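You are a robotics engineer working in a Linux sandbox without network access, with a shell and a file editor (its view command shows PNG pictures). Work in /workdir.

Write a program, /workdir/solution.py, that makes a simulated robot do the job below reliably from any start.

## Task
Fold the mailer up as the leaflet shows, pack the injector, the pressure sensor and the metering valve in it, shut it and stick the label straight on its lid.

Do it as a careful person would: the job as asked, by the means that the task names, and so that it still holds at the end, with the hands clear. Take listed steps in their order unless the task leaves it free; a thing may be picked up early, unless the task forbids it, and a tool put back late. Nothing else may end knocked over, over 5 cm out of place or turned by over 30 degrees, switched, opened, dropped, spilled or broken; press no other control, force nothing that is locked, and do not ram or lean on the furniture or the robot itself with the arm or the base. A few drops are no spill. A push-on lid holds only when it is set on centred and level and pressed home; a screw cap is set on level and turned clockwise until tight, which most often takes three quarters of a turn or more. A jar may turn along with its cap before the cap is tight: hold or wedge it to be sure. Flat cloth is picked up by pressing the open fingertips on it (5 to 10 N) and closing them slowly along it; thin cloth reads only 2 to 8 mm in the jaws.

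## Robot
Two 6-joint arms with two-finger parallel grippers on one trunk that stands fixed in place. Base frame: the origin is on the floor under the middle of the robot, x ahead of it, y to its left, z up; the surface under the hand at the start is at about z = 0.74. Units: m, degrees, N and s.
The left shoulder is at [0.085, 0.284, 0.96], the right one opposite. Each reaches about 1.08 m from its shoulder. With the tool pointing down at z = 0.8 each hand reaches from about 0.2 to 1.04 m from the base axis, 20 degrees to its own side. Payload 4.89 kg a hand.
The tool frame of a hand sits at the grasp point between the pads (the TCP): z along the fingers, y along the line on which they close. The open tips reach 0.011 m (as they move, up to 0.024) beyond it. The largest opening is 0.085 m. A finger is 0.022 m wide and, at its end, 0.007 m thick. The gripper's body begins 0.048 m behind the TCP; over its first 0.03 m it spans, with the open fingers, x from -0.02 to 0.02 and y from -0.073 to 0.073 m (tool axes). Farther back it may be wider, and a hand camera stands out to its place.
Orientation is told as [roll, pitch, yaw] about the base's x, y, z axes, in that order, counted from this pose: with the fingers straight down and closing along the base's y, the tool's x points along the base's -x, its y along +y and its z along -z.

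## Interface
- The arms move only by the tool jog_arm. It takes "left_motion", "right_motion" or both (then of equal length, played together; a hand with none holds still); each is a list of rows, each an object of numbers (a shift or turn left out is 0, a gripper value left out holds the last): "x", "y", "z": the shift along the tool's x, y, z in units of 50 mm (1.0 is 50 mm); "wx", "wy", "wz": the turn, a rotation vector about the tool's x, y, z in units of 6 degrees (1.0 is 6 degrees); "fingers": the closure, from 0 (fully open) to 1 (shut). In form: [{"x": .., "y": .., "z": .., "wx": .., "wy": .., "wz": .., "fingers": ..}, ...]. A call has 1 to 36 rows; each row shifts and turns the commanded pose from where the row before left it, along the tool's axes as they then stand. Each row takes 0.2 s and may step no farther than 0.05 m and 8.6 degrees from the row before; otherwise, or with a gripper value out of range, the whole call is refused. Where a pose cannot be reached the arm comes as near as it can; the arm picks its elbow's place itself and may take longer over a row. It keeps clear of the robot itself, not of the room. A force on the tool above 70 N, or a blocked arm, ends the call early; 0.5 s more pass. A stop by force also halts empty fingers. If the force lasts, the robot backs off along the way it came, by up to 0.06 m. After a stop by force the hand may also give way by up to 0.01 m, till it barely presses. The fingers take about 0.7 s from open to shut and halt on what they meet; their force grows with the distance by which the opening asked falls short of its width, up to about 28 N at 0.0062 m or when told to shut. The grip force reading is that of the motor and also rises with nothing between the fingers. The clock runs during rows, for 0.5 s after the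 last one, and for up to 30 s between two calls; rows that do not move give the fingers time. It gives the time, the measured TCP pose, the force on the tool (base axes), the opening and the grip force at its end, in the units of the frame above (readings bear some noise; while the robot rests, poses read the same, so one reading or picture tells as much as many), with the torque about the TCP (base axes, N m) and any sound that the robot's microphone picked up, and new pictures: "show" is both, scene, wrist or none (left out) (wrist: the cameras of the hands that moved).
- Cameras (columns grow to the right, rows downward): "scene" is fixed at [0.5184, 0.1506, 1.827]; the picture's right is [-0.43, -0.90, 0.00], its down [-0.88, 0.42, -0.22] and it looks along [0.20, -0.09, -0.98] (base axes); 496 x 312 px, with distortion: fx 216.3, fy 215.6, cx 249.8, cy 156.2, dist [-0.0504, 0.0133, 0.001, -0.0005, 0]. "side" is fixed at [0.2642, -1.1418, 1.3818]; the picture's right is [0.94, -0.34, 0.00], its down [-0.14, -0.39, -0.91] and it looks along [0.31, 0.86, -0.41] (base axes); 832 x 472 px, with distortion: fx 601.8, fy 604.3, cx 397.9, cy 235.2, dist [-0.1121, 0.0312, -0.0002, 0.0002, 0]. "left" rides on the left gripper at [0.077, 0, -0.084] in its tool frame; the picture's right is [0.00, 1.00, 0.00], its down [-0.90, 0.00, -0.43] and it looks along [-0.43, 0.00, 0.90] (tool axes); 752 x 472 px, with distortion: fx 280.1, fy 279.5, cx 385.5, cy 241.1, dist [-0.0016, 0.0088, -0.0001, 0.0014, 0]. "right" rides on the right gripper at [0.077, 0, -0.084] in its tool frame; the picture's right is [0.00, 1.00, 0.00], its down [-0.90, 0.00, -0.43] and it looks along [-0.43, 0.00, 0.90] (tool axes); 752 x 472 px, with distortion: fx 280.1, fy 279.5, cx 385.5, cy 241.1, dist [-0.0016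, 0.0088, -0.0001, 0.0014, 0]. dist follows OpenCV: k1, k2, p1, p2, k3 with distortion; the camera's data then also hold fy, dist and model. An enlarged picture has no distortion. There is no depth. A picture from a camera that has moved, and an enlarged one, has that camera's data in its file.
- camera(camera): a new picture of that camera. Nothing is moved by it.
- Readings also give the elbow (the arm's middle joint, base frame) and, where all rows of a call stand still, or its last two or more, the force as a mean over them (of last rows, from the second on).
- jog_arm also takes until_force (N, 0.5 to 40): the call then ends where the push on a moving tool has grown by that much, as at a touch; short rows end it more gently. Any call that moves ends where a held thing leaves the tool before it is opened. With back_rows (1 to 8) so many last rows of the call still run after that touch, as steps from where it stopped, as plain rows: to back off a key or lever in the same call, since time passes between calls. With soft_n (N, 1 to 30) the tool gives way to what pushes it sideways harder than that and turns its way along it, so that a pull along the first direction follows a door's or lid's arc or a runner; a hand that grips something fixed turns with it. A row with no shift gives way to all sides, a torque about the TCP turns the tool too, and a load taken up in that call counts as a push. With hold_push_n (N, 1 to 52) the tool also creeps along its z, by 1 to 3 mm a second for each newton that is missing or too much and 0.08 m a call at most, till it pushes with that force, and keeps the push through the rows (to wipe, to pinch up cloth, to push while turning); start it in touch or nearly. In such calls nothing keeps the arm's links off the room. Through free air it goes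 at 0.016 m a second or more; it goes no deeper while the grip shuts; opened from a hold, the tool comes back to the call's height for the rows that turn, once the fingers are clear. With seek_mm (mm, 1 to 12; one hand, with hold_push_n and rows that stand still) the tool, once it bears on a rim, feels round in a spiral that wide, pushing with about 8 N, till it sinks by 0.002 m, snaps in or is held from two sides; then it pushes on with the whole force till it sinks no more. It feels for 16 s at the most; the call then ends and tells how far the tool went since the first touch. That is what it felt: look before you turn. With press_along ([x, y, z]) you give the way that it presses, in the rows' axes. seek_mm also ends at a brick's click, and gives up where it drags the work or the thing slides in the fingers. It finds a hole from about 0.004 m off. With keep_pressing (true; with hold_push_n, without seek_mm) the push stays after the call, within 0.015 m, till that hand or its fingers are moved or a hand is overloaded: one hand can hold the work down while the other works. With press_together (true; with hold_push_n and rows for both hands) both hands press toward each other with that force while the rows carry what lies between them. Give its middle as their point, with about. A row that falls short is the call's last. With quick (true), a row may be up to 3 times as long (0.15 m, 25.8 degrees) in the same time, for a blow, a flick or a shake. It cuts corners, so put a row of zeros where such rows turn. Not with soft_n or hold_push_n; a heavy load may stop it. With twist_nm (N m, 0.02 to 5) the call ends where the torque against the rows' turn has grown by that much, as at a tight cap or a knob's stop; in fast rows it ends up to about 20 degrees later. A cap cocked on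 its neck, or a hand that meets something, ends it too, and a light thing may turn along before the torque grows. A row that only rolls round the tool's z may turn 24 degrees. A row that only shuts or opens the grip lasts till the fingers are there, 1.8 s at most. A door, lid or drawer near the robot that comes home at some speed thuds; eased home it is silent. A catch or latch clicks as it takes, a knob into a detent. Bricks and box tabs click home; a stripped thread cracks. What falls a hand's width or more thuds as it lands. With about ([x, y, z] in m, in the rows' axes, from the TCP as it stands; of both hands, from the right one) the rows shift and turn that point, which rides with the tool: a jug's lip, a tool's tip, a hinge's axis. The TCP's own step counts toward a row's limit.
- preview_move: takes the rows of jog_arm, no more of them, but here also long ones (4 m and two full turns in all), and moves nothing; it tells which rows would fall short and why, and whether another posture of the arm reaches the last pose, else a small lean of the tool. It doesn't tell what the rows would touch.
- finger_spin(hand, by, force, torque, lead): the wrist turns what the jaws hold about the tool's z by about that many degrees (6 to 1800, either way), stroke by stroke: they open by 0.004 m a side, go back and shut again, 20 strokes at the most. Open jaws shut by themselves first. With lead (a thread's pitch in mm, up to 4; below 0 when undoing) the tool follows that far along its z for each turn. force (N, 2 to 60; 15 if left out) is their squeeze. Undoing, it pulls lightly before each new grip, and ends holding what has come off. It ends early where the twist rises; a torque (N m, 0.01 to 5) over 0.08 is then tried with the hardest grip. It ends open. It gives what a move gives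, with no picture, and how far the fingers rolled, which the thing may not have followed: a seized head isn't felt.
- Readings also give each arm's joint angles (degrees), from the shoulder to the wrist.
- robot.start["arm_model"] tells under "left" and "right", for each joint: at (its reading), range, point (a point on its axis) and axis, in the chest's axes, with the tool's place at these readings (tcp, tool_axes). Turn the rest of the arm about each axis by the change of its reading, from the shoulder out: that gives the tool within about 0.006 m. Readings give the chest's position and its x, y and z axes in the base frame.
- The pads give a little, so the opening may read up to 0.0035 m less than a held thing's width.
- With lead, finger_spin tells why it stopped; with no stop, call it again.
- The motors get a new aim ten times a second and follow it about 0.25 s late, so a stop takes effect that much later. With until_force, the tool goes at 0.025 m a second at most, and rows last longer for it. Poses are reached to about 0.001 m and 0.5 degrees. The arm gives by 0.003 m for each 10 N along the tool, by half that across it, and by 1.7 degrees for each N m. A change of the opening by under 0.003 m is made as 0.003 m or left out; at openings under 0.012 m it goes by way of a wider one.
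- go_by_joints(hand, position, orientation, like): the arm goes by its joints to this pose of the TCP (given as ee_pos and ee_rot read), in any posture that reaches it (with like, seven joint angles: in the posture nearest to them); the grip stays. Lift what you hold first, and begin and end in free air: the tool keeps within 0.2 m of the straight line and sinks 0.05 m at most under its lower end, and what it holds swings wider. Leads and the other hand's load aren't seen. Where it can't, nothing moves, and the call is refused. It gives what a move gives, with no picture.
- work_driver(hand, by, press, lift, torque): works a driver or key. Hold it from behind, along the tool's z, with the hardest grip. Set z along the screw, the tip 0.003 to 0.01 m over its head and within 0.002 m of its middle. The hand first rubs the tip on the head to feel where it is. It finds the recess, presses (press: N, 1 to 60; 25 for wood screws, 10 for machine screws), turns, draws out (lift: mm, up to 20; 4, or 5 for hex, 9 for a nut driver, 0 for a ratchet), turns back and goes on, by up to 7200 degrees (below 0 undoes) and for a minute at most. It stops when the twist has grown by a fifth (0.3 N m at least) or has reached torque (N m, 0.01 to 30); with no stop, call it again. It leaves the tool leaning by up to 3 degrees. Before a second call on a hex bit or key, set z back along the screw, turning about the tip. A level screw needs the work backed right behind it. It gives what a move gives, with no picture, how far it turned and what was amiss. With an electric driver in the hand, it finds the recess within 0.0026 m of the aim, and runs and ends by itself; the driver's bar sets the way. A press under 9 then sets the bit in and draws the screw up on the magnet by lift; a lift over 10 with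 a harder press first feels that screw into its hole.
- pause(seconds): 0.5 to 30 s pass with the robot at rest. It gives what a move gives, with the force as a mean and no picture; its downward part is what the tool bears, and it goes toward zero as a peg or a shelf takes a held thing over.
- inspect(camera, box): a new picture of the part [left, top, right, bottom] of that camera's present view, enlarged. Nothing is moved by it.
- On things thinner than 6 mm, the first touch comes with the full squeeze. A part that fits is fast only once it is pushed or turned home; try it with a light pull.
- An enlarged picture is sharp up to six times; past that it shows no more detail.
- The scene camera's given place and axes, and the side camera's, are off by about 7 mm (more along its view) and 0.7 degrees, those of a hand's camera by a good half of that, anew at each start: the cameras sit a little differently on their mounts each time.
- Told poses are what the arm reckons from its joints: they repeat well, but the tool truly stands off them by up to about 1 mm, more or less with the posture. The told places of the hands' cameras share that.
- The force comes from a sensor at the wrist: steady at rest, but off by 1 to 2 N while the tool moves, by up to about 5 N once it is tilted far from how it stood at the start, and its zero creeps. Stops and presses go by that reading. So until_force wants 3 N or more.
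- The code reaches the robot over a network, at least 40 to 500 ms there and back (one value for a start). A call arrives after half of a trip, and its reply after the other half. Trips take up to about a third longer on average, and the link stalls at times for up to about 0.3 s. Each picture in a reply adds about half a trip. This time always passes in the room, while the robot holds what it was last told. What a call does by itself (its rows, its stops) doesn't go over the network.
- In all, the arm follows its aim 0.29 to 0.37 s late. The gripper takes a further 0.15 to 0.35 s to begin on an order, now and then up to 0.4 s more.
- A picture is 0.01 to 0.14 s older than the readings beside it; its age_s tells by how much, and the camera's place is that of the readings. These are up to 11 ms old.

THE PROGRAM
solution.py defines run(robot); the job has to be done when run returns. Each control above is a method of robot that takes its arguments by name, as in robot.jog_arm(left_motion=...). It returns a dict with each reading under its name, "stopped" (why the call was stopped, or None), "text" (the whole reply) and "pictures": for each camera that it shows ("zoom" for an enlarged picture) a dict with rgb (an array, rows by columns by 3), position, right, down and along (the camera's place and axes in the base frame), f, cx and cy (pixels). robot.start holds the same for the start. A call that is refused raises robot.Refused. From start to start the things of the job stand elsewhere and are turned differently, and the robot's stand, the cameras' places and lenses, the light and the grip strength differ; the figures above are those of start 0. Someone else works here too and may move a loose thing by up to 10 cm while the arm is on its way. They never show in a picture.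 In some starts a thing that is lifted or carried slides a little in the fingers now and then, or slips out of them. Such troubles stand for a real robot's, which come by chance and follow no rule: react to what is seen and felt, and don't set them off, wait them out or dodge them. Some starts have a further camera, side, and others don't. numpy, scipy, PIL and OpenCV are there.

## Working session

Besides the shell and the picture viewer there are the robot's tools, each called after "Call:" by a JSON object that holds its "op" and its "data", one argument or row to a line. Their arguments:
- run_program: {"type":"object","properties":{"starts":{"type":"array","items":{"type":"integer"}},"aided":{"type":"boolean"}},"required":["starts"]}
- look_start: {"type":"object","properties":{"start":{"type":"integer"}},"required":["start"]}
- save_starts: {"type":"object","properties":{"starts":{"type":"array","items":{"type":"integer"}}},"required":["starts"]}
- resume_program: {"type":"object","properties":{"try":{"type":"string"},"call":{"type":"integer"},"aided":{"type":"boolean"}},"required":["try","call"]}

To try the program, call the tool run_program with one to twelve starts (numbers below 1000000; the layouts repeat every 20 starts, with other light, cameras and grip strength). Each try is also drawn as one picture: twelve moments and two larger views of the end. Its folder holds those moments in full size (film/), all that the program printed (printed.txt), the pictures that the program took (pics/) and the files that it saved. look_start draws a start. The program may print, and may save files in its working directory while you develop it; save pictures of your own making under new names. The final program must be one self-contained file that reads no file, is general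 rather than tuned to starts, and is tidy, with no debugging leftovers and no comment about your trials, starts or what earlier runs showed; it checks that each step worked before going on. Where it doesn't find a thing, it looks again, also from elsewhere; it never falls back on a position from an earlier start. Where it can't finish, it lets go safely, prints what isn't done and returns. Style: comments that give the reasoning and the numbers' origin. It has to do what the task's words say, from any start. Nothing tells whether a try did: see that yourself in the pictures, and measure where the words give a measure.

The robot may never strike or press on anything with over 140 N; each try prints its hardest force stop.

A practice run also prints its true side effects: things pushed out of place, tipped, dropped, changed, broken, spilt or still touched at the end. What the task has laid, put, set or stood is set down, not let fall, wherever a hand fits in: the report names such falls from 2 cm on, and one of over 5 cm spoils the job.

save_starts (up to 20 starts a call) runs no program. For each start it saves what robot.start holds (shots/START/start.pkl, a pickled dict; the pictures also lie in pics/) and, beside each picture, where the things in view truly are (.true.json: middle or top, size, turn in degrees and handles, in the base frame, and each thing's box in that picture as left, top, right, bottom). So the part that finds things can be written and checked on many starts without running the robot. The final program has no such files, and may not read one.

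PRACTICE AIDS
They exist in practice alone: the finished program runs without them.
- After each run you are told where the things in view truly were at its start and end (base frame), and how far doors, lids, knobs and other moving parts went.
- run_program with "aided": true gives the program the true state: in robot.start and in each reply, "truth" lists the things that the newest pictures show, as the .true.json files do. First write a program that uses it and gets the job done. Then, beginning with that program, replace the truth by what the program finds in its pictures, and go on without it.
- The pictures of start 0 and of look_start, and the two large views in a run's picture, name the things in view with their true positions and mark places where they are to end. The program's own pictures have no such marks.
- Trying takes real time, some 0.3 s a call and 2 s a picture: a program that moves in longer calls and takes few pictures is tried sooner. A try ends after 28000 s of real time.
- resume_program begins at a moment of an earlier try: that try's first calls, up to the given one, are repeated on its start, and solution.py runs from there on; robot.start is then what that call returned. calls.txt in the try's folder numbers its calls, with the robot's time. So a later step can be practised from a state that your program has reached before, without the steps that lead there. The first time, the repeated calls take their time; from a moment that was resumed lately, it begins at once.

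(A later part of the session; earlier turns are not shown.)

```bash
cd /workdir && cat f/i_fold.py; cat devhooks.py
```

```text
# ---------------------------------------------------------------- holding the mailer down
# Folding a crease takes 3 to 25 N and the mailer weighs next to nothing, so one hand always holds it.

def astride(job, s, u, v=18, lean=10, force=40):
    """Two open fingertips on the floor, far enough apart to keep the mailer from turning."""
    at = lambda z: job.box.at((u, v, z), tool(-90, lean), OPEN, on=UP)
    job.rig.go(s, at(110 if lean < 45 else 25), at(8))
    job.rig.go(s, at(-4), step=4)
    job.rig.press(s, force)


def flat_side(s, lean, spin):
    """The side of the shut fingers toward an end wall, the wrist tipped forward off the lid."""
    return rot('x', 14) @ sided(s, 0, lean, spin)


def pin(job, s):
    """The shut fingers on the floor at one end, once the walls leave no room for open ones."""
    b = job.box
    at = lambda z: b.at((s * 63, 4, z), flat_side(s, 8, 90), on=UP)
    job.rig.go(s, b.at((s * 95, -30, 130), tool(-90, 20)), at(100), at(10))
    job.rig.go(s, at(-4), step=4)
    job.rig.press(s, 40)


def brace(job, s):
    """A fingertip on the upper edge of each ear at one end. Closing them pulls both long walls upright."""
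    b, rig = job.box, job.rig

    def at(wall, down):
        lean = np.clip((wall - 69) * 0.45, 0, 10)
        # The spot on the ear lies 42.8 up its wall and 31 in from it.
        v, z = HALF_WIDTH + 42.8 * cosd(wall) - 31 * sind(wall), CARD / 2 + 42.8 * sind(wall) + 31 * cosd(wall)
        return b.at((s * WALL_LENGTH, 0.37 * lean, z - down), tool(-90, lean, 90 * s), 2 * (v - PAD_THICKNESS))

    rig.go(s, at(56, -70), at(56, -6))
    rig.go(s, at(56, 13), step=4)
    closing = [at(wall, 13) for wall in (62, 68, 74)] + [at(80, 12), at(85, 11.5), at(89, 11), (), (), (), ()]
    for _ in range(3):    # closing on from where it was stopped would pull the walls past upright
        if not rig.go(s, *closing, carrying=True):
            break
    job.mailer.update({'front wall': 90, 'back wall': 90})


def steady(job, s):
    """The shut fingers on the outer edge of an end roll, clear of the lid's wing."""
    b, axes = job.box, sided(s, 0, 20, 90)
    job.rig.go(s, b.at((s * 150, -10, 170), axes), b.at((s * 115, 0, 85), axes), b.at((s * 109, 0, 62), axes))
    job.rig.go(s, b.at((s * 109, 0, 50), axes), step=4)
    job.rig.press(s, 25)


def release(job):
    for s in job.holding:
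        job.rig.lift_off(s, 125)
    job.holding.clear()


def let_go(job):
    if job.holding:
        release(job)
        job.look()


def take_hold(job, s, way, *where):
    """Holds the mailer in one of these ways, and looks whether it still lay where the hand came down."""
    for _ in range(4):
        if job.holding.get(s) == (way, *where):
            return
        let_go(job)
        before = job.box
        way(job, s, *where)
        job.holding[s] = (way, *where)
        job.look()
        if np.linalg.norm(before.local(job.box.origin)) > 14:
            let_go(job)
    raise GiveUp('the mailer could not be held')


def slide(job, s, overhang):
    """The holding hand eases its push to half and drags the mailer till the middle of its base is
    that far behind the table's edge."""
    by, start = job.edge + overhang - job.mailer['x'], job.rig.aim[s][0] + 5 * UP
    job.rig.go(s, (start,), (), (start + V(by, 0, 0),), step=6)
    job.mailer['x'] += by
    let_go(job)


# ---------------------------------------------------------------- the long walls and their ears
# A crease springs back to 0.55 of how far it was bent, less 5 degrees. So the walls are bent as far
# as their flat ears allow and the ears right over, and they rest at about 60 and 90 degrees.

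def long_wall(side, angle, height, u):
    """A point on the outside of the back (+1) or front (-1) wall, and that face's normal."""
    up, normal = V(0, side * cosd(angle), sind(angle)), V(0, side * sind(angle), -cosd(angle))
    return V(u, side * HALF_WIDTH, CARD / 2) + height * up + CARD / 2 * normal, normal


def edge_at(job, u):
    """The v at which the table's edge passes under the mailer."""
    b = job.box
    return (job.edge - b.world((u, 0, 0))[0]) / b.axes[0, 1]


def hold_at_edge(job, s, spot, u):
    """Holds the mailer astride a spot. Where it no longer overhangs as planned at u, it is slid back."""
    take_hold(job, s, astride, spot)
    if not -26 < edge_at(job, u) < -7:
        slide(job, s, job.mailer['x'] - job.edge + edge_at(job, u) + OVERHANG)
        take_hold(job, s, astride, spot)


def raise_back_wall(job):
    """Pressing on the overhang tips the blank about the table's edge, so that a left finger gets
    under the tuck flap. It lifts lid and wall as one, then pushes the wall itself over."""
    bring_to_edge(job)
    b, rig, edge = job.box, job.rig, edge_at(job, -20)
    scooping, pushing = tool(180, 52), tool(160, 50, 4)

    def tipping(angle, off=0):
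        normal = V(0, -sind(angle), cosd(angle))
        p = V(-20, edge, 0) + (edge + 78) * V(0, -cosd(angle), -sind(angle)) + (CARD + off) * normal
        return b.at(p, tool(-90, 40), on=normal)

    def scoop(u, z):
        return b.at((u, 211, z), scooping, OPEN, on=UP, finger=-UP)

    def lift(angle, height=163, axes=scooping):
        p, normal = long_wall(1, angle, height, -72)
        return b.at(p + normal * 16 * cosd(angle), axes, OPEN, on=normal, finger=-UP)

    def push(angle, height=42, u=-70):
        p, normal = long_wall(1, angle, height, u)
        return b.at(p, pushing, on=normal)

    rig.move({1: [tipping(0, 110), tipping(0, 10)], -1: [scoop(-115, 110), scoop(-115, 3)]})
    rig.go(1, *map(tipping, range(0, 13, 3)))
    rig.go(-1, scoop(-72, 3))
    rig.go(1, *map(tipping, range(9, -1, -3)), tipping(0, 20))
    astride(job, 1, -20, edge + 21, 58, 38)    # far enough behind the edge that the crease gives before the base tips
    rig.go(-1, *map(lift, range(15, 76, 15)), lift(90, 163, pushing), lift(92, 95, pushing), (None, None, 0))
    rig.go(-1, *map(push, (94, 105, 120, 130, 140, 146)))
    rig.go(-1, *map(push, (130, 110, 90, 72, 66)), push(66, 55, -175), b.at((-175, -10, 130), sided(-1, 0, 35)))
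    rig.lift_off(1, 60)


def raise_front_wall(job):
    """The right fingers come up from under the overhang. They lean no more than they must, as the
    wrist would otherwise come down on the robot's own plate."""
    hold_at_edge(job, -1, -100, 10)
    b, rig = job.box, job.rig

    def push(angle, lean=38, height=42):
        p, normal = long_wall(-1, angle, height, 10)
        return b.at(p, tool(-90, lean), on=normal)

    rig.go(1, *[b.at(p, tool(-90, 38)) for p in ((50, -145, 70), (10, -122, 0), (10, -104, -17))],
           push(0, 38, 46), *map(push, range(20, 101, 20)), push(120, 35), push(135, 30), push(146, 30, 44))
    rig.go(1, *[push(angle, 30) for angle in (125, 100, 75)], b.at((10, -95, 70), tool(-90, 30)), b.at((120, -110, 150), tool()))


def fold_ears(job, s):
    """The shut fingers sweep each ear round its crease. The wall gives way inward as they do."""
    take_hold(job, -s, astride, -s * 100)
    b, rig = job.box, job.rig

    def at(side, wall, fold, toward, lean, off=0):
        hinge, normal = long_wall(side, wall, 14, s * WALL_LENGTH)
        out, face = V(s, 0, 0) * cosd(fold) - normal * sind(fold), V(s, 0, 0) * sind(fold) + normal * cosd(fold)
        return b.at(hinge - CARD / 2 * normal + 32 * out + (CARD / 2 + off) * face, sided(s, toward, lean), on=face)

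    rig.go(s, *[b.at(p, sided(s, -70, 28)) for p in ((s * 135, -105, 90), (s * 134, -80, 15))],
           *[at(-1, *step) for step in ((78, 10, -70, 28), (78, 40, -45, 30), (76, 70, -20, 30), (74, 100, 0, 28),
                                        (71, 130, 10, 18), (67, 155, 20, 8), (62, 175, 0, 0))])
    rig.go(s, at(-1, 76, 150, 0, 0, 8), b.at((s * 70, -15, 75), tool()))
    rig.go(s, *[b.at(p, sided(s, 10, 48)) for p in ((s * 170, 0, 75), (s * 170, 88, 40), (s * 132, 84, 16))],
           *[at(1, *step) for step in ((76, 10, 10, 48), (76, 40, 5, 46), (74, 70, -10, 40), (72, 100, -30, 30),
                                       (69, 130, -50, 20), (65, 155, -70, 15), (60, 175, -70, 15))])
    rig.go(s, at(1, 74, 150, -70, 15, 8), b.at((s * 70, 10, 85), sided(s, -70, 15)))


# ---------------------------------------------------------------- the end walls

def end_flap(s, outer, bend, reach, v):
    """A point on the outside of an inner end wall and that face's normal, with the outer wall raised
    by outer and the two creases above it bent by bend together."""
    toward = lambda angle: V(s * cosd(angle), 0, sind(angle))
    normal = -toward(outer + bend + 90)
    return (V(s * HALF_LENGTH, v, CARD / 2) + OUTER_WALL * toward(outer) + WALL_TOP * toward(outer + bend / 2)
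            + reach * toward(outer + bend) + CARD / 2 * normal), normal


def raise_end_wall(job, s):
    """From under its overhanging corner. It then rests at about 50 degrees, with room behind it."""
    # The right hand is still astride the right ears when the left wall is raised.
    hold_at_edge(job, -s, 100 if s < 0 else -35, s * 192)
    b, rig, u, v = job.box, job.rig, s * 197, edge_at(job, s * 192) - 15

    def at(outer, bend, reach, v, toward, lean, off=0):
        p, normal = end_flap(s, outer, bend, reach, v)
        return b.at(p + off * normal, sided(s, toward, lean, -toward), on=normal)

    under = ((u + s * 45, v - 12, 110), (u + s * 45, v - 12, -5), (u + s * 28, v - 8, -19), (u, v, -19), (u, v, 0), (u - s * 4, v, 20))
    rig.go(s, *[b.at(p, sided(s, -16, 53, 16)) for p in under],
           at(35, 0, 32, -26, -16, 54), at(50, 0, 32, -24, -14, 54), at(65, 0, 34, -20, -10, 50),
           at(80, 0, 36, -12, -5, 42), at(97, 10, 38, 0, 0, 32), at(104, 25, 38, 0, 0, 25))
    rig.go(s, at(90, 10, 38, 0, 0, 35), at(70, 0, 38, 0, 0, 48), at(50, 0, 42, 0, 0, 55, 5), b.at((s * 190, -30, 150), sided(s, 0, 30)))


def roll_over(job, s):
    """Pushes the outer wall up and the inner wall over the ears and down between the long walls."""
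    b = job.box

    def at(outer, bend, reach, lean):
        p, normal = end_flap(s, outer, bend, reach, 2)
        return b.at(p, flat_side(s, lean, -90 * s), on=normal)

    beside = lambda u, v, z, lean: b.at((s * u, v, z), flat_side(s, lean, -90 * s))
    if job.angle(f'{HAND[s]} inner wall'):
        # A roll that has sprung out stays hooked. The finger's edge would catch in its creases, so
        # the finger's flat end follows the hook's corner round and then tips over onto the inner wall.
        arc = ((178, 55, 55), (155, 35, 55), (145, 43, 55), (133, 52, 50), (119, 58, 45), (104, 60.5, 35),
               (97, 59, 5), (86, 56, 0), (72, 51, 0))
        job.rig.go(s, beside(200, -20, 140, 30), *[beside(u, 2, z, lean) for u, z, lean in arc])
    else:
        # The braced ears may have pushed the left wall down to 10 degrees.
        low = [beside(236, 0, 40, 36), beside(236, 2, 10, 36), at(14, 0, 46, 36), at(22, 0, 42, 38)]
        job.rig.go(s, beside(228, -20, 140, 30), *(low if s < 0 else [beside(222, -2, 36, 42)]),
                   at(32, 4, 36, 42), at(45, 6, 34, 44), at(60, 3, 34, 44), at(75, 6, 38, 42), at(90, 12, 42, 36), at(92, 45, 44, 28))
        job.rig.go(s, at(91, 70, 43, 18), at(91, 90, 41, 8))
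    job.rig.go(s, at(91, 110, 38, 2), at(90, 135, 34, 0))


def latch(job, s, braced):
    """The inner wall's tab scrapes along the floor to its slot. A finger that drags downward meanwhile
    jams it, so each push starts a little above where the fingertip is. Once the foot is home the
    wall is dragged down into the slot."""
    b, rig = job.box, job.rig
    at = lambda u, z, lean=-7: b.at((s * (u - PAD_HALF_WIDTH), 6, z), flat_side(s, lean, -90 * s))
    here = lambda: b.local(rig.tip(s))[::2] * (s, 1) + (PAD_HALF_WIDTH, 0)
    aim = 84
    rig.go(s, at(69, 24, -3), at(69, 13), at(aim, 14), step=5)
    for _ in range(8):
        was, z = here()
        aim += 6.5 if aim < 95 else 2.5
        rig.go(s, at(aim, min(z + 1.5, 17)), step=4)
        push = -s * rig.force(s) @ b.axes[:, 0]
        if here()[0] > 92.5 and (push > 22 or push > 11 and here()[0] < was + 1):
            break
    if braced:
        rig.press(-s, 14, rows=8)    # a hard brace pinches the wall between the long ones
    u, z = here()
    rig.go(s, at(u + 3.5, z), at(u + 3.5, z - 12), (), step=2)
    u, z = here()
    rig.go(s, at(u - 3, z - 2), at(u - 8, z - 1), step=2)    # back first: friction would lift it out again
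    rig.go(s, at(u - 14, z + 6, 0), at(u - 14, 70, 0))
    # The pushes take the mailer along. The wall's inside, which the finger felt, tells how far.
    job.mailer['x'], job.mailer['y'], _ = b.world((s * max(u - (HALF_LENGTH - WALL_TOP - CARD / 2), 0), 0, 0))


def press_home(job, s):
    """Presses on the top of an end roll, which is 56 mm high. Its two creases take up to 42 N to
    let the tab down; 26 mm of the arm's give make about 52 N."""
    top = lambda z: job.box.at((s * 98, 0, z), flat_side(s, 0, -90 * s), on=UP)
    job.rig.go(s, top(72))
    job.rig.go(s, top(56), top(30), step=8)
    job.rig.go(s, top(56), top(75), job.box.at((s * 130, -25, 130), flat_side(s, 10, -90 * s)))


def roll_in(job, s):
    """The inner wall only passes between upright long walls. For the first roll the other hand
    braces them; that roll then holds them for the second."""
    rolled = job.angle(f'{HAND[s]} outer wall') > 80
    braced = s > 0 and not rolled
    for _ in range(3):
        if job.mailer['x'] < job.edge + 52:    # all of the floor has to be borne by the table
            take_hold(job, -1, astride, -35)
            slide(job, -1, 68)
    take_hold(job, -s, brace if braced else pin)
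    if not rolled:
        if braced and job.angle('right inner wall'):
            job.rig.press(-s, 25)    # a sprung roll comes in low, and only clears ears that are held right down
        roll_over(job, s)
    if braced:
        job.rig.press(-s, 34)
    latch(job, s, braced)
    press_home(job, s)
    if braced:
        release(job)
import pickle, sys, base64, time
TIPS = {'latch', 'roll_over', 'seat_tab'}
class Dev:
    def __init__(s):
        s.n = 0; s.now = {}; s.truth = {}; s.fresh = set(); s.looks = []; s.pics = []; s.states = {}; s.f = None; s.clock = 0; s.started = False
    def out(s, text):
        if s.f is None: s.f = open('log.txt', 'w')
        s.f.write(text + '\n'); s.f.flush()
    def wrap(s, job):
        robot, dev = job.robot, s
        class R:
            start, Refused = robot.start, robot.Refused
            def __getattr__(_, k):
                def call(**kw):
                    try: r = getattr(robot, k)(**kw)
                    except robot.Refused as e:
                        dev.out(f'REFUSED {k} {e}'); raise
                    dev.shot = sorted(r.get('pictures') or {}); dev.n += 1; dev.clock = r.get('clock', dev.clock); dev.note(r); return r
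                return call
        job.robot = job.rig.robot = R(); s.note(robot.start)
    def note(s, r):
        s.now = {t['name']: t for t in r.get('truth') or []}
        s.truth.update(s.now); s.fresh |= set(s.now)
    def skip(s, job, i, what):
        if not s.started:
            s.started = True; s.job = job; s.wrap(job)
            if RESUME:
                s.clock = job.robot.start['clock']; st = min(pickle.loads(base64.b64decode(RESUME)), key=lambda st: abs(st['clock'] - s.clock) + sum(np.linalg.norm(st['aim'][h][0] - job.rig.aim[h][0]) for h in HAND)); s.first = st.pop('step'); s.n = st.pop('call')
                job.rig.aim = st.pop('aim'); job.rig.clicks = st.pop('clicks')
                job.mailer, job.mounts, job.edge, job.left_end = st['mailer'], st['mounts'], st['edge'], st['left_end']
                job.parts = {n: (Frame(*f), p) for n, (f, p) in st['parts'].items()}
                job.label, job.leaflet = Frame(*st['label']), Frame(*st['leaflet'])
                job.holding = {k: (globals()[v[0]], *v[1:]) for k, v in st['holding'].items()}
            else: s.first = 0
        if i < s.first or i > LAST + 1 or i > s.first + COUNT: return True
        s.out(f'=== step {i} {what} call {s.n} t={s.clock:.0f}')
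        if i:
            F = lambda f: (float(f.origin[0]), float(f.origin[1]), float(f.yaw), float(f.origin[2]))
            s.states[i] = dict(step=i, call=s.n, clock=s.clock, aim=dict(job.rig.aim), clicks=job.rig.clicks, mailer=dict(job.mailer), mounts={k: v.copy() for k, v in job.mounts.items()}, edge=job.edge, left_end=job.left_end,
                               parts={n: (F(f), p) for n, (f, p) in job.parts.items()}, label=F(job.label), leaflet=F(job.leaflet), holding={k: (v[0].__name__, *v[1:]) for k, v in job.holding.items()})
            pickle.dump(s.states, open('states.pkl', 'wb'))
        return i > LAST or i >= s.first + COUNT
    @staticmethod
    def short(n): return ''.join(w[0] for w in n.split()) if ' ' in n else n
    def angles(s):
        T = s.now
        a = ' '.join(f"{s.short(n[7:])}={t['now']:.0f}" for n, t in sorted(T.items()) if abs(t.get('now', 0)) > 1.5 and n.startswith('mailer'))
        m = T.get('mailer')
        return a + (f" ({m['centre'][0] * 1000:.0f} {m['centre'][1] * 1000:.0f} {m['yaw']:.0f} t{m['tilt']})" if m else '')
    def reply(s, rig, paths, options):
        fr = sys._getframe(2)
        while fr.f_code.co_name in ('go', 'press', 'move', 'lift_off', 'pictures_from', '<lambda>'): fr = fr.f_back
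        r = rig.reply; hands = ''
        for h in (-1, 1):
            aim = paths[h][:36][-1][0] if h in paths else rig.aim[h][0]
            hands += f" {'LR'[h > 0] if h in paths else 'lr'[h > 0]}{np.round(rig.force(h)).astype(int).tolist()}e{np.linalg.norm(rig.pose(h)[0] - aim):.0f}g{rig.gap(h):.0f}".replace(', ', ',')
        if fr.f_code.co_name == 'carry': hands += f" grip {r['left_grip_force']}"
        if fr.f_code.co_name in TIPS:
            for h in paths: hands += ' @' + ','.join(f'{c:.1f}' for c in s.job.box.local(rig.tip(h)))
        extra = [l[:110] for l in r['text'].split('\n') if not l.startswith(('stops so far', 'left_', 'right_', 'chest', 'clock', 'left joints', 'right joints', 'truth')) and l.strip()]
        s.out(f"{s.n} {fr.f_code.co_name}+{fr.f_lineno - fr.f_code.co_firstlineno} t{s.clock:.0f}{hands} {s.angles()} {extra if extra else ''}")
    def picture(s, job, side, data):
        s.pics.append((s.n, side, job.rig.gap(side)))
        s.looks.append(dict(kind='picture', pic=s.pics[-1], truth=dict(s.now), mounts={k: v.copy() for k, v in job.mounts.items()}, by=sys._getframe(3).f_code.co_name))
    def true_state(s):
        st = {n[7:]: t['now'] for n, t in s.truth.items() if n.startswith('mailer ') and 'now' in t and n in s.fresh}
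        if 'mailer' in s.fresh:
            m = s.truth['mailer']; st.update(x=m['centre'][0] * 1000, y=m['centre'][1] * 1000, yaw=m['yaw'])
        return st
    def before(s, job):
        s.prior = dict(job.mailer); s.fresh = set()
    def look(s, job, pictures, folded, *a):
        tr = s.true_state()
        s.looks.append(dict(kind='look', pics=s.pics[-len(pictures):], prior=getattr(s, 'prior', None), folded=folded, est=dict(job.mailer), truth=tr, mounts={k: v.copy() for k, v in job.mounts.items()}))
        pickle.dump(s.looks, open('looks.pkl', 'wb'))
        m = job.mailer
        err = {k: (wrap(m.get(k, 0) - v) if k == 'yaw' else m.get(k, 0) - v) for k, v in tr.items()}
        text = f"LOOK {[p[0] for p in s.pics[-len(pictures):]]} n{getattr(s, 'fit', 0):.0f} ({m['x']:.1f} {m['y']:.1f} {m['yaw']:.1f}) "
        text += ('err ' + ' '.join(f'{s.short(k)}{e:+.1f}' for k, e in err.items() if k in ('x', 'y', 'yaw') or abs(e) > 7)) if tr else ' '.join(f'{s.short(k)}={v:.0f}' for k, v in m.items() if k not in ('x', 'y', 'yaw'))
        if OVERRIDE:
            bad = [k for k, e in err.items() if abs(e) > {'x': 2.5, 'y': 2.5, 'yaw': 1.5}.get(k, 4)]
            for k in bad: m[k] = tr[k]
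            if set(bad) & {'x', 'y', 'yaw'}: text += ' OVERRIDE'
        s.out(text); s.fresh = set()
    def say(s, job, text): s.out('# ' + text)
    def part(s, name, score, found):
        f, port = found; t = s.truth.get(name); text = f'PART {name} {score:.2f} port {port} {f.origin[:2].round()} {f.yaw:.0f}'
        if t: text += f" truth {f.local(V(*t['centre']) * 1000)[:2].round(1)} {wrap(t['yaw'] - f.yaw):.0f} tilt {t['tilt']} z {t['centre'][2] * 1000 - 740:.0f}"
        s.out(text)
DEV = Dev()
```

```bash
cd /workdir && python3 build.py && cat lg.py rl.py | head -40
```

```text
1737 lines
"""lg.py RUN_startS from to [keep-regex]: compact log lines by call number"""
import sys,re
a,b=int(sys.argv[2]),int(sys.argv[3]); keep=sys.argv[4] if len(sys.argv)>4 else '.'; n=0
for l in open(f'runs/{sys.argv[1]}/log.txt'):
    if l[0].isdigit(): n=int(l.split()[0])
    if a<=n<=b:
        if l[0].isdigit():
            l=re.sub(r' t\d+ ',' ',l,count=1); l=re.sub(r' ([a-z]+)=-?\d+',lambda m:m.group(0) if re.match(keep,m.group(1)) else '',l)
        l=l.replace('; the commanded pose is now the measured one','').replace('the held thing left the tool','LEFT')
        print(l.rstrip()[:210])
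"""rl.py RUN_startS STEP [max] : compact roll lines"""
import sys,re
L=open(f'runs/{sys.argv[1]}/log.txt').read().split('\n'); step=sys.argv[2]; mx=int(sys.argv[3]) if len(sys.argv)>3 else 99
on=False;n=0
for l in L:
    if l.startswith('=== step'): on=l.startswith(f'=== step {step} ')
    if on and ('roll_over' in l or 'latch' in l or l.startswith('#') or 'click' in l):
        s='r' if step=='8' else 'l'
        l=re.sub(r' t\d+ ',' ',l,count=1)
        l=re.sub(r' (?!%s(iw|ow|wt)|bw|fw)[a-z]+=-?\d+'%s,'',l)
        l=l.replace('the commanded pose is now the measured one','')
        print(l[:170]); n+=1
        if n>=mx: break
```

Call:
{"op": "run_program", "data": {
  "starts": [1815,1103],
  "aided": true
}}

```text
start 1815: the program ran to its end; ended at 597 s after 325 calls; force stops 0; side effects: none; picture: runs/071_start1815/film.png
truly, at the start (base frame, m): mailer middle [0.694, -0.107, 0.741], turned -113.0 degrees; injector middle [0.678, 0.172, 0.75], turned -86.0 degrees; mailer inside top [0.697, -0.108, 0.743], turned -113.0 degrees; pressure sensor middle [0.77, 0.187, 0.752], turned -61.0 degrees; metering valve middle [0.632, 0.306, 0.751], turned 126.0 degrees; label middle [0.802, -0.405, 0.816], turned -76.0 degrees; mailer right outer wall middle [0.643, -0.226, 0.741], turned to -0.0 degrees (shut 90.0, open 0.0); mailer right wall top middle [0.631, -0.253, 0.741], turned to 0.0 degrees (shut 90.0, open 0.0); mailer right inner wall middle [0.619, -0.28, 0.741], turned to 0.0 degrees (shut 90.0, open 0.0); mailer right front ear middle [0.578, -0.189, 0.741], turned to -0.0 degrees (shut 90.0, open 0.0); mailer right back ear middle [0.714, -0.247, 0.741], turned to 0.0 degrees (shut 90.0, open 0.0); mailer front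 wall middle [0.625, -0.077, 0.741], turned to 0.0 degrees (shut 90.0, open 0.0); mailer back wall middle [0.763, -0.136, 0.741], turned to -0.0 degrees (shut 90.0, open 0.0); mailer right lid wing middle [0.788, -0.268, 0.741], turned to 0.0 degrees (shut 90.0, open 0.0); mailer lid middle [0.831, -0.165, 0.741], turned to -0.0 degrees (shut 90.0, open 0.0); label feeder middle [0.854, -0.393, 0.777], turned -76.0 degrees
truly, at the end (base frame, m): mailer middle [0.607, -0.056, 0.741], turned -90.0 degrees; injector middle [0.589, -0.045, 0.753], turned 94.0 degrees; mailer inside top [0.611, -0.056, 0.743], turned -90.0 degrees; pressure sensor middle [0.625, -0.004, 0.755], turned 99.0 degrees; metering valve middle [0.627, -0.101, 0.754], turned 88.0 degrees; label middle [0.607, -0.078, 0.794], turned -90.0 degrees; mailer lid middle [0.607, -0.056, 0.792], turned to 91.5 degrees (shut 90.0, open 0.0); mailer right wall top middle [0.607, -0.156, 0.794], turned to 93.4 degrees (shut 90.0, open 0.0); mailer back wall middle [0.655, -0.056, 0.768], turned to 91.3 degrees (shut 90.0, open 0.0); mailer right lid wing middle [0.608, -0.148, 0.773], turned to 91.1 degrees (shut 90.0, open 0.0); mailer left wall top middle [0.606, 0.044, 0.794], turned to 92.8 degrees (shut 90.0, open 0.0); mailer right inner wall middle [0.607, -0.153, 0.768], turned to 85.8 degrees (shut 90.0, open 0.0); mailer right back ear middle [0.634, -0.156, 0.766], turned to 89.4 degrees (shut 90.0, open 0.0); mailer tuck flap middle [0.56, -0.056, 0.767], turned to 88.0 degrees (shut 90.0, open 0.0); mailer front wall middle [0.557, -0.056, 0.768], turned to 89.1 degrees (shut 90.0, open 0.0); mailer right outer wall middle [0.607, -0.16, 0.768], turned to 89.5 degrees (shut 90.0, open 0.0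)
truly, parts that move: mailer right outer wall turns from 90 (shut) to 0 (open) degrees: -0 at the start, -0 to 102.5 on the way, 89.5 at the end; mailer right wall top turns from 90 (shut) to 0 (open) degrees: 0 at the start, -0.1 to 97.9 on the way, 93.4 at the end; mailer right inner wall turns from 90 (shut) to 0 (open) degrees: 0 at the start, 0 to 108.5 on the way, 85.8 at the end; mailer right front ear turns from 90 (shut) to 0 (open) degrees: -0 at the start, -8.2 to 172 on the way, 89.4 at the end; mailer right back ear turns from 90 (shut) to 0 (open) degrees: 0 at the start, -0.7 to 172 on the way, 89.4 at the end; mailer front wall turns from 90 (shut) to 0 (open) degrees: 0 at the start, -0.1 to 139.5 on the way, 89.1 at the end; mailer back wall turns from 90 (shut) to 0 (open) degrees: -0 at the start, -0.1 to 139.1 on the way, 91.3 at the end; mailer right lid wing turns from 90 (shut) to 0 (open) degrees: 0 at the start, 0 to 172 on the way, 91.1 at the end
Done.

start 1103: the program ran to its end; ended at 595 s after 319 calls; force stops 0; side effects: none; picture: runs/071_start1103/film.png
truly, at the start (base frame, m): mailer middle [0.639, -0.01, 0.741], turned -90.0 degrees; injector middle [0.6, 0.29, 0.75], turned -108.0 degrees; mailer inside top [0.643, -0.01, 0.743], turned -90.0 degrees; pressure sensor middle [0.748, 0.36, 0.752], turned -87.0 degrees; metering valve middle [0.754, 0.174, 0.751], turned 171.0 degrees; label middle [0.682, -0.4, 0.816], turned -100.0 degrees; label feeder middle [0.734, -0.409, 0.777], turned -100.0 degrees; mailer right inner wall middle [0.64, -0.199, 0.741], turned to 0.0 degrees (shut 90.0, open 0.0); mailer left inner wall middle [0.638, 0.178, 0.741], turned to 0.0 degrees (shut 90.0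, open 0.0); mailer right wall top middle [0.639, -0.17, 0.741], turned to 0.0 degrees (shut 90.0, open 0.0); mailer left wall top middle [0.638, 0.149, 0.741], turned to -0.0 degrees (shut 90.0, open 0.0); mailer right outer wall middle [0.639, -0.14, 0.741], turned to -0.0 degrees (shut 90.0, open 0.0); mailer right back ear middle [0.713, -0.131, 0.741], turned to 0.0 degrees (shut 90.0, open 0.0); mailer left front ear middle [0.564, 0.11, 0.741], turned to -0.0 degrees (shut 90.0, open 0.0); mailer left outer wall middle [0.638, 0.12, 0.741], turned to -0.0 degrees (shut 90.0, open 0.0); mailer right front ear middle [0.565, -0.132, 0.741], turned to -0.0 degrees (shut 90.0, open 0.0)
truly, at the end (base frame, m): mailer middle [0.559, -0.044, 0.741], turned -89.0 degrees; injector middle [0.543, -0.035, 0.753], turned 91.0 degrees; mailer inside top [0.563, -0.044, 0.743], turned -89.0 degrees; pressure sensor middle [0.577, 0.004, 0.755], turned 90.0 degrees; metering valve middle [0.58, -0.091, 0.754], turned 90.0 degrees; label middle [0.559, -0.064, 0.794], turned -90.0 degrees; mailer lid middle [0.56, -0.044, 0.792], turned to 91.5 degrees (shut 90.0, open 0.0); mailer right wall top middle [0.561, -0.144, 0.794], turned to 93.5 degrees (shut 90.0, open 0.0); mailer back wall middle [0.608, -0.043, 0.768], turned to 91.3 degrees (shut 90.0, open 0.0); mailer right lid wing middle [0.562, -0.136, 0.773], turned to 89.5 degrees (shut 90.0, open 0.0); mailer left wall top middle [0.558, 0.056, 0.794], turned to 93.3 degrees (shut 90.0, open 0.0); mailer right inner wall middle [0.561, -0.14, 0.768], turned to 85.7 degrees (shut 90.0, open 0.0); mailer right back ear middle [0.588, -0.144, 0.766], turned to 89.4 degrees (shut 90.0, open 0.0); mailer tuck flap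 middle [0.513, -0.045, 0.767], turned to 88.0 degrees (shut 90.0, open 0.0); mailer front wall middle [0.51, -0.045, 0.768], turned to 89.1 degrees (shut 90.0, open 0.0); mailer right outer wall middle [0.561, -0.148, 0.768], turned to 89.5 degrees (shut 90.0, open 0.0)
truly, parts that move: mailer right inner wall turns from 90 (shut) to 0 (open) degrees: 0 at the start, 0 to 108.6 on the way, 85.7 at the end; mailer left inner wall turns from 90 (shut) to 0 (open) degrees: 0 at the start, 0 to 109.1 on the way, 85.9 at the end; mailer right wall top turns from 90 (shut) to 0 (open) degrees: 0 at the start, -0.1 to 96.9 on the way, 93.5 at the end; mailer left wall top turns from 90 (shut) to 0 (open) degrees: -0 at the start, -0.1 to 97.4 on the way, 93.3 at the end; mailer right outer wall turns from 90 (shut) to 0 (open) degrees: -0 at the start, -0 to 102.2 on the way, 89.5 at the end; mailer right back ear turns from 90 (shut) to 0 (open) degrees: 0 at the start, -1 to 172 on the way, 89.4 at the end; mailer left front ear turns from 90 (shut) to 0 (open) degrees: -0 at the start, -9.7 to 172 on the way, 89.4 at the end; mailer left outer wall turns from 90 (shut) to 0 (open) degrees: -0 at the start, -0 to 102.1 on the way, 89.5 at the end
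Done.
```

```bash
cd /workdir && cat > al.py <<'E'
"""al.py A B : align calls of final run A with logged run B"""
import sys,re
import numpy as np
def calls(r):
    o=[];t0=0
    for l in open(f'runs/{r}/calls.txt'):
        w=l.split(); t=float(w[1]); o.append((int(w[0]),t-t0,w[3][0])); t0=t
    return o
A,B=calls(sys.argv[1]),calls(sys.argv[2])
name={}
for l in open(f'runs/{sys.argv[2]}/log.txt'):
    if l[0].isdigit(): name[int(l.split()[0])]=l.split()[1]
n,m=len(A),len(B); D=np.zeros((n+1,m+1)); G=0.8
D[:,0]=np.arange(n+1)*G; D[0]=np.arange(m+1)*G
c=lambda a,b: 5 if a[2]!=b[2] else min(abs(a[1]-b[1]),1.5)
for i in range(n):
    for j in range(m): D[i+1,j+1]=min(D[i,j]+c(A[i],B[j]),D[i,j+1]+G,D[i+1,j]+G)
i,j=n,m;out=[]
while i or j:
    if i and j and abs(D[i,j]-D[i-1,j-1]-c(A[i-1],B[j-1]))<1e-9: out.append((A[i-1],B[j-1]));i-=1;j-=1
    elif i and abs(D[i,j]-D[i-1,j]-G)<1e-9: out.append((A[i-1],None));i-=1
    else: out.append((None,B[j-1]));j-=1
for a,b in out[::-1]:
    if a is None or b is None or abs(a[1]-b[1])>0.45:
        print(a and f'{a[0]} {a[1]:.1f} {a[2]}','|',b and f'{b[0]} {b[1]:.1f} {b[2]} {name.get(b[0],"")}')
E
python3 al.py 070_start1815 071_start1815; echo; python3 al.py 070_start1103 071_start1103
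```

```text
4 3.7 j | 4 3.1 j find_blank+10
7 4.4 j | 7 3.5 j find_blank+10
50 0.7 j | None
51 1.8 j | None
53 1.9 j | None
55 1.9 j | None
58 3.7 j | 54 2.9 j drag+5
None | 142 3.6 j brace+14
149 2.3 j | 146 1.6 j roll_over+20
161 1.3 j | 158 2.2 j latch+22
164 2.4 j | 161 1.6 j press_home+6
174 6.9 j | 171 6.2 j pin+4
None | 184 3.0 j latch+21
188 1.2 j | None
198 1.5 j | 195 2.1 j fold_wing+17
212 4.9 j | 209 4.1 j fold_wing+13
232 1.8 j | 229 1.1 j pick_up+11
241 2.6 j | 238 3.4 j carry+2
242 3.1 j | 239 4.0 j deliver+9
253 1.1 j | 250 1.7 j pick_up+11
255 1.9 j | 252 1.2 j pick_up+23
274 1.1 j | 271 1.7 j pick_up+11
299 2.0 j | 296 1.3 j shut_lid+22
307 3.5 j | 304 4.3 j see_label+4
309 4.7 j | 306 5.5 j take_label+6
312 2.3 j | 309 3.2 j take_label+11
319 1.9 j | 316 1.3 j stick_label+15

19 1.6 j | 19 1.1 j pick_up+11
33 1.3 j | 33 1.9 j pick_up+23
70 3.1 j | 70 3.9 j raise_back_wall+30
76 2.6 j | 76 3.4 j astride+3
None | 135 3.5 j brace+14
141 3.4 j | 142 2.9 j latch+8
142 1.7 j | 143 1.1 j latch+12
143 1.7 j | 144 1.1 j latch+12
152 2.3 j | 153 1.5 j press_home+6
161 1.4 j | 162 2.4 j press_home+6
168 1.5 j | 169 2.3 j roll_over+20
None | 174 0.9 j latch+12
176 2.1 j | 178 1.4 j latch+22
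179 1.7 j | 181 2.4 j press_home+6
186 2.1 j | None
189 1.5 j | 190 2.3 j look+6
None | 191 0.1 c 
192 2.6 j | 194 3.4 j look+6
195 5.8 j | 197 5.0 j pin+4
200 4.1 j | 202 4.9 j fold_wing+13
203 3.6 j | 205 3.1 j fold_wing+16
206 3.1 j | 208 2.3 j look+6
216 3.4 j | 218 2.5 j look+6
220 1.1 j | 222 1.7 j pick_up+11
222 1.3 j | 224 2.0 j pick_up+23
271 3.2 j | 273 2.5 j carry+2
273 1.2 j | None
274 2.5 j | 275 1.9 j carry+2
277 3.1 j | 278 2.4 j deliver+12
None | 279 3.9 j deliver+13
288 1.3 j | 290 2.1 j shut_lid+22
293 2.3 j | 295 3.1 j look+6
304 2.3 j | 306 1.5 j lay_label+9
306 5.8 j | 308 5.0 j stick_label+13
310 3.7 j | 312 4.6 j stick_label+17
```

```bash
cd /workdir && python3 lg.py 071_start1815 43 66 zzz; cat > solution.py <<'E'
def run(robot):
    print(robot.start['text'])
    print(robot.start.get('stopped'))
E
```

```text
44 look+6 L[-1,0,0]e2g85 R[0,-1,0]e0g85  (694 -107 -113 t0)
LOOK [45, 46] n174 (693.4 -106.3 246.8) err x-0.6 y+0.7 yaw-0.2
# goal [565. -50.   0.] off [ 56. 129.   0.] route 15 way []
# stroke 15 {-1: (-185, 25, 0), 1: (185, 25, 0)}
47 drag+5 L[0,1,0]e2g0 R[0,-1,1]e1g0  (694 -107 -113 t0)
48 drag+6 L[-4,2,14]e6g0 R[-2,0,12]e5g0  (694 -107 -113 t0)
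49 drag+7 L[6,-2,14]e6g0 R[4,-5,13]e6g0  (587 -51 -95 t0)
50 drag+8 L[0,0,0]e2g0 R[1,0,-1]e1g0  (586 -51 -95 t0)
51 look+6 L[-1,-1,0]e3g85 R[-1,-2,0]e1g85  (586 -51 -95 t0)
LOOK [52, 53] n170 (585.2 -50.3 -95.0) err x-0.8 y+0.7 yaw+0.0
# goal [565. -50.   0.] off [ 0. 21.  0.] route 3 way []
# stroke 3 {-1: (-185, 25, 0), 1: (185, 25, 0)}
54 drag+5 L[0,0,1]e2g0 R[0,-1,0]e0g0  (586 -51 -95 t0)
55 drag+6 L[-4,2,16]e6g0 R[-2,-2,14]e5g0  (586 -51 -95 t0)
56 drag+7 L[6,-1,14]e6g0 R[4,-2,13]e6g0  (573 -50 -91 t0)
57 drag+8 L[0,0,0]e3g0 R[0,-1,0]e1g0  (571 -50 -91 t0)
58 look+6 L[-1,-1,0]e3g85 R[0,-2,-1]e1g85  (571 -50 -91 t0)
LOOK [59, 60] n182 (571.0 -49.6 -91.3) err x+0.0 y+0.4 yaw-0.3
# goal [565. -50.   0.] off [-0.  6.  0.] route 1 way []
# stroke 1 {-1: (-185, 25, 0), 1: (185, 25, 0)}
61 drag+5 L[0,0,1]e2g0 R[1,0,0]e1g0  (571 -50 -91 t0)
62 drag+6 L[-3,2,16]e6g0 R[-2,-2,15]e5g0  (571 -50 -91 t0)
63 drag+7 L[7,1,14]e6g0 R[2,-3,14]e5g0  (569 -50 -91 t0)
64 drag+8 L[0,0,0]e3g0 R[0,-1,-1]e1g0  (568 -50 -90 t0)
65 look+6 L[-1,0,0]e2g85 R[0,-2,-1]e1g85  (568 -50 -90 t0)
LOOK [66, 67] n178 (567.3 -49.7 -90.4) err x-0.7 y+0.3 yaw-0.4
# goal [565. -50.   0.] off [-0.  3.  0.] route 1 way []
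```

Call:
{"op": "resume_program", "data": {
  "try": "070_start1815",
  "call": 50,
  "aided": true
}}

```text
start 1815: the program ran to its end; ended at 85 s after 0 calls; force stops 1, the hardest at 392 N; side effects: none; picture: runs/072_start1815/film.png
truly, at the start (base frame, m): mailer middle [0.694, -0.107, 0.741], turned -113.0 degrees; injector middle [0.678, 0.172, 0.75], turned -86.0 degrees; mailer inside top [0.697, -0.108, 0.743], turned -113.0 degrees; pressure sensor middle [0.77, 0.187, 0.752], turned -61.0 degrees; metering valve middle [0.632, 0.306, 0.751], turned 126.0 degrees; label middle [0.802, -0.405, 0.816], turned -76.0 degrees; mailer right outer wall middle [0.643, -0.226, 0.741], turned to -0.0 degrees (shut 90.0, open 0.0); mailer right wall top middle [0.631, -0.253, 0.741], turned to 0.0 degrees (shut 90.0, open 0.0); mailer right inner wall middle [0.619, -0.28, 0.741], turned to 0.0 degrees (shut 90.0, open 0.0); mailer right front ear middle [0.578, -0.189, 0.741], turned to -0.0 degrees (shut 90.0, open 0.0); mailer right back ear middle [0.714, -0.247, 0.741], turned to 0.0 degrees (shut 90.0, open 0.0); mailer front wall middle [0.625, -0.077, 0.741], turned to 0.0 degrees (shut 90.0, open 0.0); mailer back wall middle [0.763, -0.136, 0.741], turned to -0.0 degrees (shut 90.0, open 0.0); mailer right lid wing middle [0.788, -0.268, 0.741], turned to 0.0 degrees (shut 90.0, open 0.0); mailer lid middle [0.831, -0.165, 0.741], turned to -0.0 degrees (shut 90.0, open 0.0); label feeder middle [0.854, -0.393, 0.777], turned -76.0 degrees
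truly, at the end (base frame, m): mailer middle [0.516, -0.044, 0.741], turned -85.0 degrees; injector middle [0.722, 0.322, 0.75], turned -86.0 degrees; mailer inside top [0.52, -0.044, 0.743], turned -85.0 degrees; pressure sensor middle [0.849, 0.192, 0.752], turned -63.0 degrees; metering valve middle [0.632, 0.306, 0.751], turned 126.0 degrees; label middle [0.802, -0.405, 0.816], turned -76.0 degrees; mailer left back ear middle [0.58, 0.082, 0.742], turned to 0.0 degrees (shut 90.0, open 0.0); mailer right inner wall middle [0.532, -0.233, 0.742], turned to 1.3 degrees (shut 90.0, open 0.0); mailer right wall top middle [0.53, -0.204, 0.741], turned to -1.0 degrees (shut 90.0, open 0.0); mailer right back ear middle [0.6, -0.159, 0.742], turned to 0.0 degrees (shut 90.0, open 0.0); mailer left wall top middle [0.502, 0.115, 0.742], turned to -0.3 degrees (shut 90.0, open 0.0); mailer left lid wing middle [0.656, 0.079, 0.742], turned to 0.0 degrees (shut 90.0, open 0.0); mailer left inner wall middle [0.5, 0.144, 0.742], turned to 0.3 degrees (shut 90.0, open 0.0); mailer right outer wall middle [0.527, -0.174, 0.741], turned to 0.1 degrees (shut 90.0, open 0.0); mailer left outer wall middle [0.505, 0.085, 0.741], turned to 0.3 degrees (shut 90.0, open 0.0); mailer right lid wing middle [0.675, -0.142, 0.742], turned to 0.0 degrees (shut 90.0, open 0.0)
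truly, parts that move: mailer right outer wall turns from 90 (shut) to 0 (open) degrees: -0 at the start, -0 to 0.1 on the way, 0.1 at the end; mailer right wall top turns from 90 (shut) to 0 (open) degrees: 0 at the start, -1 to 0 on the way, -1 at the end; mailer right inner wall turns from 90 (shut) to 0 (open) degrees: 0 at the start, 0 to 1.3 on the way, 1.3 at the end; mailer right front ear turns from 90 (shut) to 0 (open) degrees: -0 at the start, -0 to -0 on the way, 0 at the end; mailer right back ear turns from 90 (shut) to 0 (open) degrees: 0 at the start, 0 to 0 on the way, 0 at the end; mailer front wall turns from 90 (shut) to 0 (open) degrees: 0 at the start, 0 to 0 on the way, 0 at the end; mailer back wall turns from 90 (shut) to 0 (open) degrees: -0 at the start, -0 to -0 on the way, -0 at the end; mailer right lid wing turns from 90 (shut) to 0 (open) degrees: 0 at the start, 0 to 0 on the way, 0 at the end
clock: 85.5
left_ee_pos: [0.5878, 0.1338, 0.7645]
left_ee_rot: [0.3, 2.3, 0.1]
left_contact_force: [-2.2, -1.5, 3.7]
left_ft_torque: [-0.01, -0.1, -0.03]
left_finger_gap: 0.0
left_grip_force: 29.1
left_joint angles: [15.5, 34.6, 0.0, 105.2, 137.5, 89.7, 15.5]
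left_elbow: [0.2912, 0.3491, 1.3101]
right_ee_pos: [0.591, -0.2353, 0.7636]
right_ee_rot: [0.2, 0.2, 0.2]
right_contact_force: [0.9, -1.8, -1.1]
right_ft_torque: [0.28, 0.1, 0.0]
right_finger_gap: 0.0
right_grip_force: 31.6
right_joint angles: [5.3, 30.8, 0.0, 113.6, 144.3, 89.7, 5.1]
right_elbow: [0.2759, -0.393, 1.325]
left joints allow a turn about the tool's z of: [190.0, -160.0]
right joints allow a turn about the tool's z of: [170.0, -180.0]
chest position: [0.0008, 0.0001, 0.9599]
chest axes: [[1.0, -0.0001, -0.0009], [0.0001, 1.0, 0.0], [0.0009, 0.0, 1.0]]
stops so far: 1, the hardest at 392 N
stopped in row 1 (left hand): the force on the tool passed its limit at 392 N (the readings are from after the stop); the commanded pose is now the measured one
stopped in row 1 (left hand): the force on the tool passed its limit at 392 N (the readings are from after the stop); the commanded pose is now the measured one
```

Call:
{"op": "resume_program", "data": {
  "try": "070_start1815",
  "call": 49,
  "aided": true
}}

```text
start 1815: the program ran to its end; ended at 85 s after 0 calls; force stops 0; side effects: none; picture: runs/073_start1815/film.png
truly, at the start (base frame, m): mailer middle [0.694, -0.107, 0.741], turned -113.0 degrees; injector middle [0.678, 0.172, 0.75], turned -86.0 degrees; mailer inside top [0.697, -0.108, 0.743], turned -113.0 degrees; pressure sensor middle [0.77, 0.187, 0.752], turned -61.0 degrees; metering valve middle [0.632, 0.306, 0.751], turned 126.0 degrees; label middle [0.802, -0.405, 0.816], turned -76.0 degrees; mailer right outer wall middle [0.643, -0.226, 0.741], turned to -0.0 degrees (shut 90.0, open 0.0); mailer right wall top middle [0.631, -0.253, 0.741], turned to 0.0 degrees (shut 90.0, open 0.0);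 mailer right inner wall middle [0.619, -0.28, 0.741], turned to 0.0 degrees (shut 90.0, open 0.0); mailer right front ear middle [0.578, -0.189, 0.741], turned to -0.0 degrees (shut 90.0, open 0.0); mailer right back ear middle [0.714, -0.247, 0.741], turned to 0.0 degrees (shut 90.0, open 0.0); mailer front wall middle [0.625, -0.077, 0.741], turned to 0.0 degrees (shut 90.0, open 0.0); mailer back wall middle [0.763, -0.136, 0.741], turned to -0.0 degrees (shut 90.0, open 0.0); mailer right lid wing middle [0.788, -0.268, 0.741], turned to 0.0 degrees (shut 90.0, open 0.0); mailer lid middle [0.831, -0.165, 0.741], turned to -0.0 degrees (shut 90.0, open 0.0); label feeder middle [0.854, -0.393, 0.777], turned -76.0 degrees
truly, at the end (base frame, m): mailer middle [0.585, -0.051, 0.742], turned -94.0 degrees; injector middle [0.722, 0.322, 0.75], turned -86.0 degrees; mailer inside top [0.589, -0.051, 0.743], turned -94.0 degrees; pressure sensor middle [0.849, 0.192, 0.752], turned -63.0 degrees; metering valve middle [0.632, 0.306, 0.751], turned 126.0 degrees; label middle [0.802, -0.405, 0.816], turned -76.0 degrees; mailer left inner wall middle [0.6, 0.137, 0.741], turned to 0.1 degrees (shut 90.0, open 0.0); mailer right inner wall middle [0.57, -0.239, 0.741], turned to 0.1 degrees (shut 90.0, open 0.0); mailer left wall top middle [0.597, 0.108, 0.741], turned to -0.1 degrees (shut 90.0, open 0.0); mailer right wall top middle [0.573, -0.21, 0.741], turned to -0.1 degrees (shut 90.0, open 0.0); mailer left outer wall middle [0.595, 0.079, 0.742], turned to 0.0 degrees (shut 90.0, open 0.0); mailer right outer wall middle [0.575, -0.181, 0.741], turned to -0.0 degrees (shut 90.0, open 0.0); mailer right back ear middle [0.649, -0.177, 0.742], turned to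 0.0 degrees (shut 90.0, open 0.0); mailer left front ear middle [0.521, 0.075, 0.742], turned to 0.0 degrees (shut 90.0, open 0.0); mailer left back ear middle [0.668, 0.064, 0.742], turned to 0.0 degrees (shut 90.0, open 0.0); mailer right front ear middle [0.502, -0.166, 0.742], turned to 0.0 degrees (shut 90.0, open 0.0)
truly, parts that move: mailer right outer wall turns from 90 (shut) to 0 (open) degrees: -0 at the start, -0 to -0 on the way, -0 at the end; mailer right wall top turns from 90 (shut) to 0 (open) degrees: 0 at the start, -0.1 to 0 on the way, -0.1 at the end; mailer right inner wall turns from 90 (shut) to 0 (open) degrees: 0 at the start, 0 to 0.1 on the way, 0.1 at the end; mailer right front ear turns from 90 (shut) to 0 (open) degrees: -0 at the start, -0 to -0 on the way, 0 at the end; mailer right back ear turns from 90 (shut) to 0 (open) degrees: 0 at the start, 0 to 0 on the way, 0 at the end; mailer front wall turns from 90 (shut) to 0 (open) degrees: 0 at the start, 0 to 0 on the way, 0 at the end; mailer back wall turns from 90 (shut) to 0 (open) degrees: -0 at the start, -0 to -0 on the way, -0 at the end; mailer right lid wing turns from 90 (shut) to 0 (open) degrees: 0 at the start, 0 to 0 on the way, 0 at the end
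clock: 84.8
left_ee_pos: [0.5928, 0.1336, 0.7669]
left_ee_rot: [0.0, -0.5, 0.1]
left_contact_force: [5.8, -2.0, 12.5]
left_ft_torque: [-0.12, -0.01, 0.06]
left_finger_gap: 0.0
left_grip_force: 28.1
left_joint angles: [15.5, 34.3, 0.0, 106.3, 141.1, 90.2, 15.6]
left_elbow: [0.2892, 0.3491, 1.3111]
right_ee_pos: [0.5914, -0.2359, 0.7663]
right_ee_rot: [0.1, -0.4, 0.2]
right_contact_force: [1.8, -4.2, 11.0]
right_ft_torque: [0.11, 0.01, 0.08]
right_finger_gap: 0.0
right_grip_force: 29.1
right_joint angles: [5.3, 30.6, 0.0, 113.8, 144.7, 90.0, 5.1]
right_elbow: [0.2749, -0.393, 1.326]
left joints allow a turn about the tool's z of: [190.0, -160.0]
right joints allow a turn about the tool's z of: [170.0, -180.0]
chest position: [-0.0003, -0.0001, 0.9601]
chest axes: [[1.0, 0.0, 0.0003], [0.0, 1.0, 0.0001], [-0.0003, -0.0001, 1.0]]
None
```

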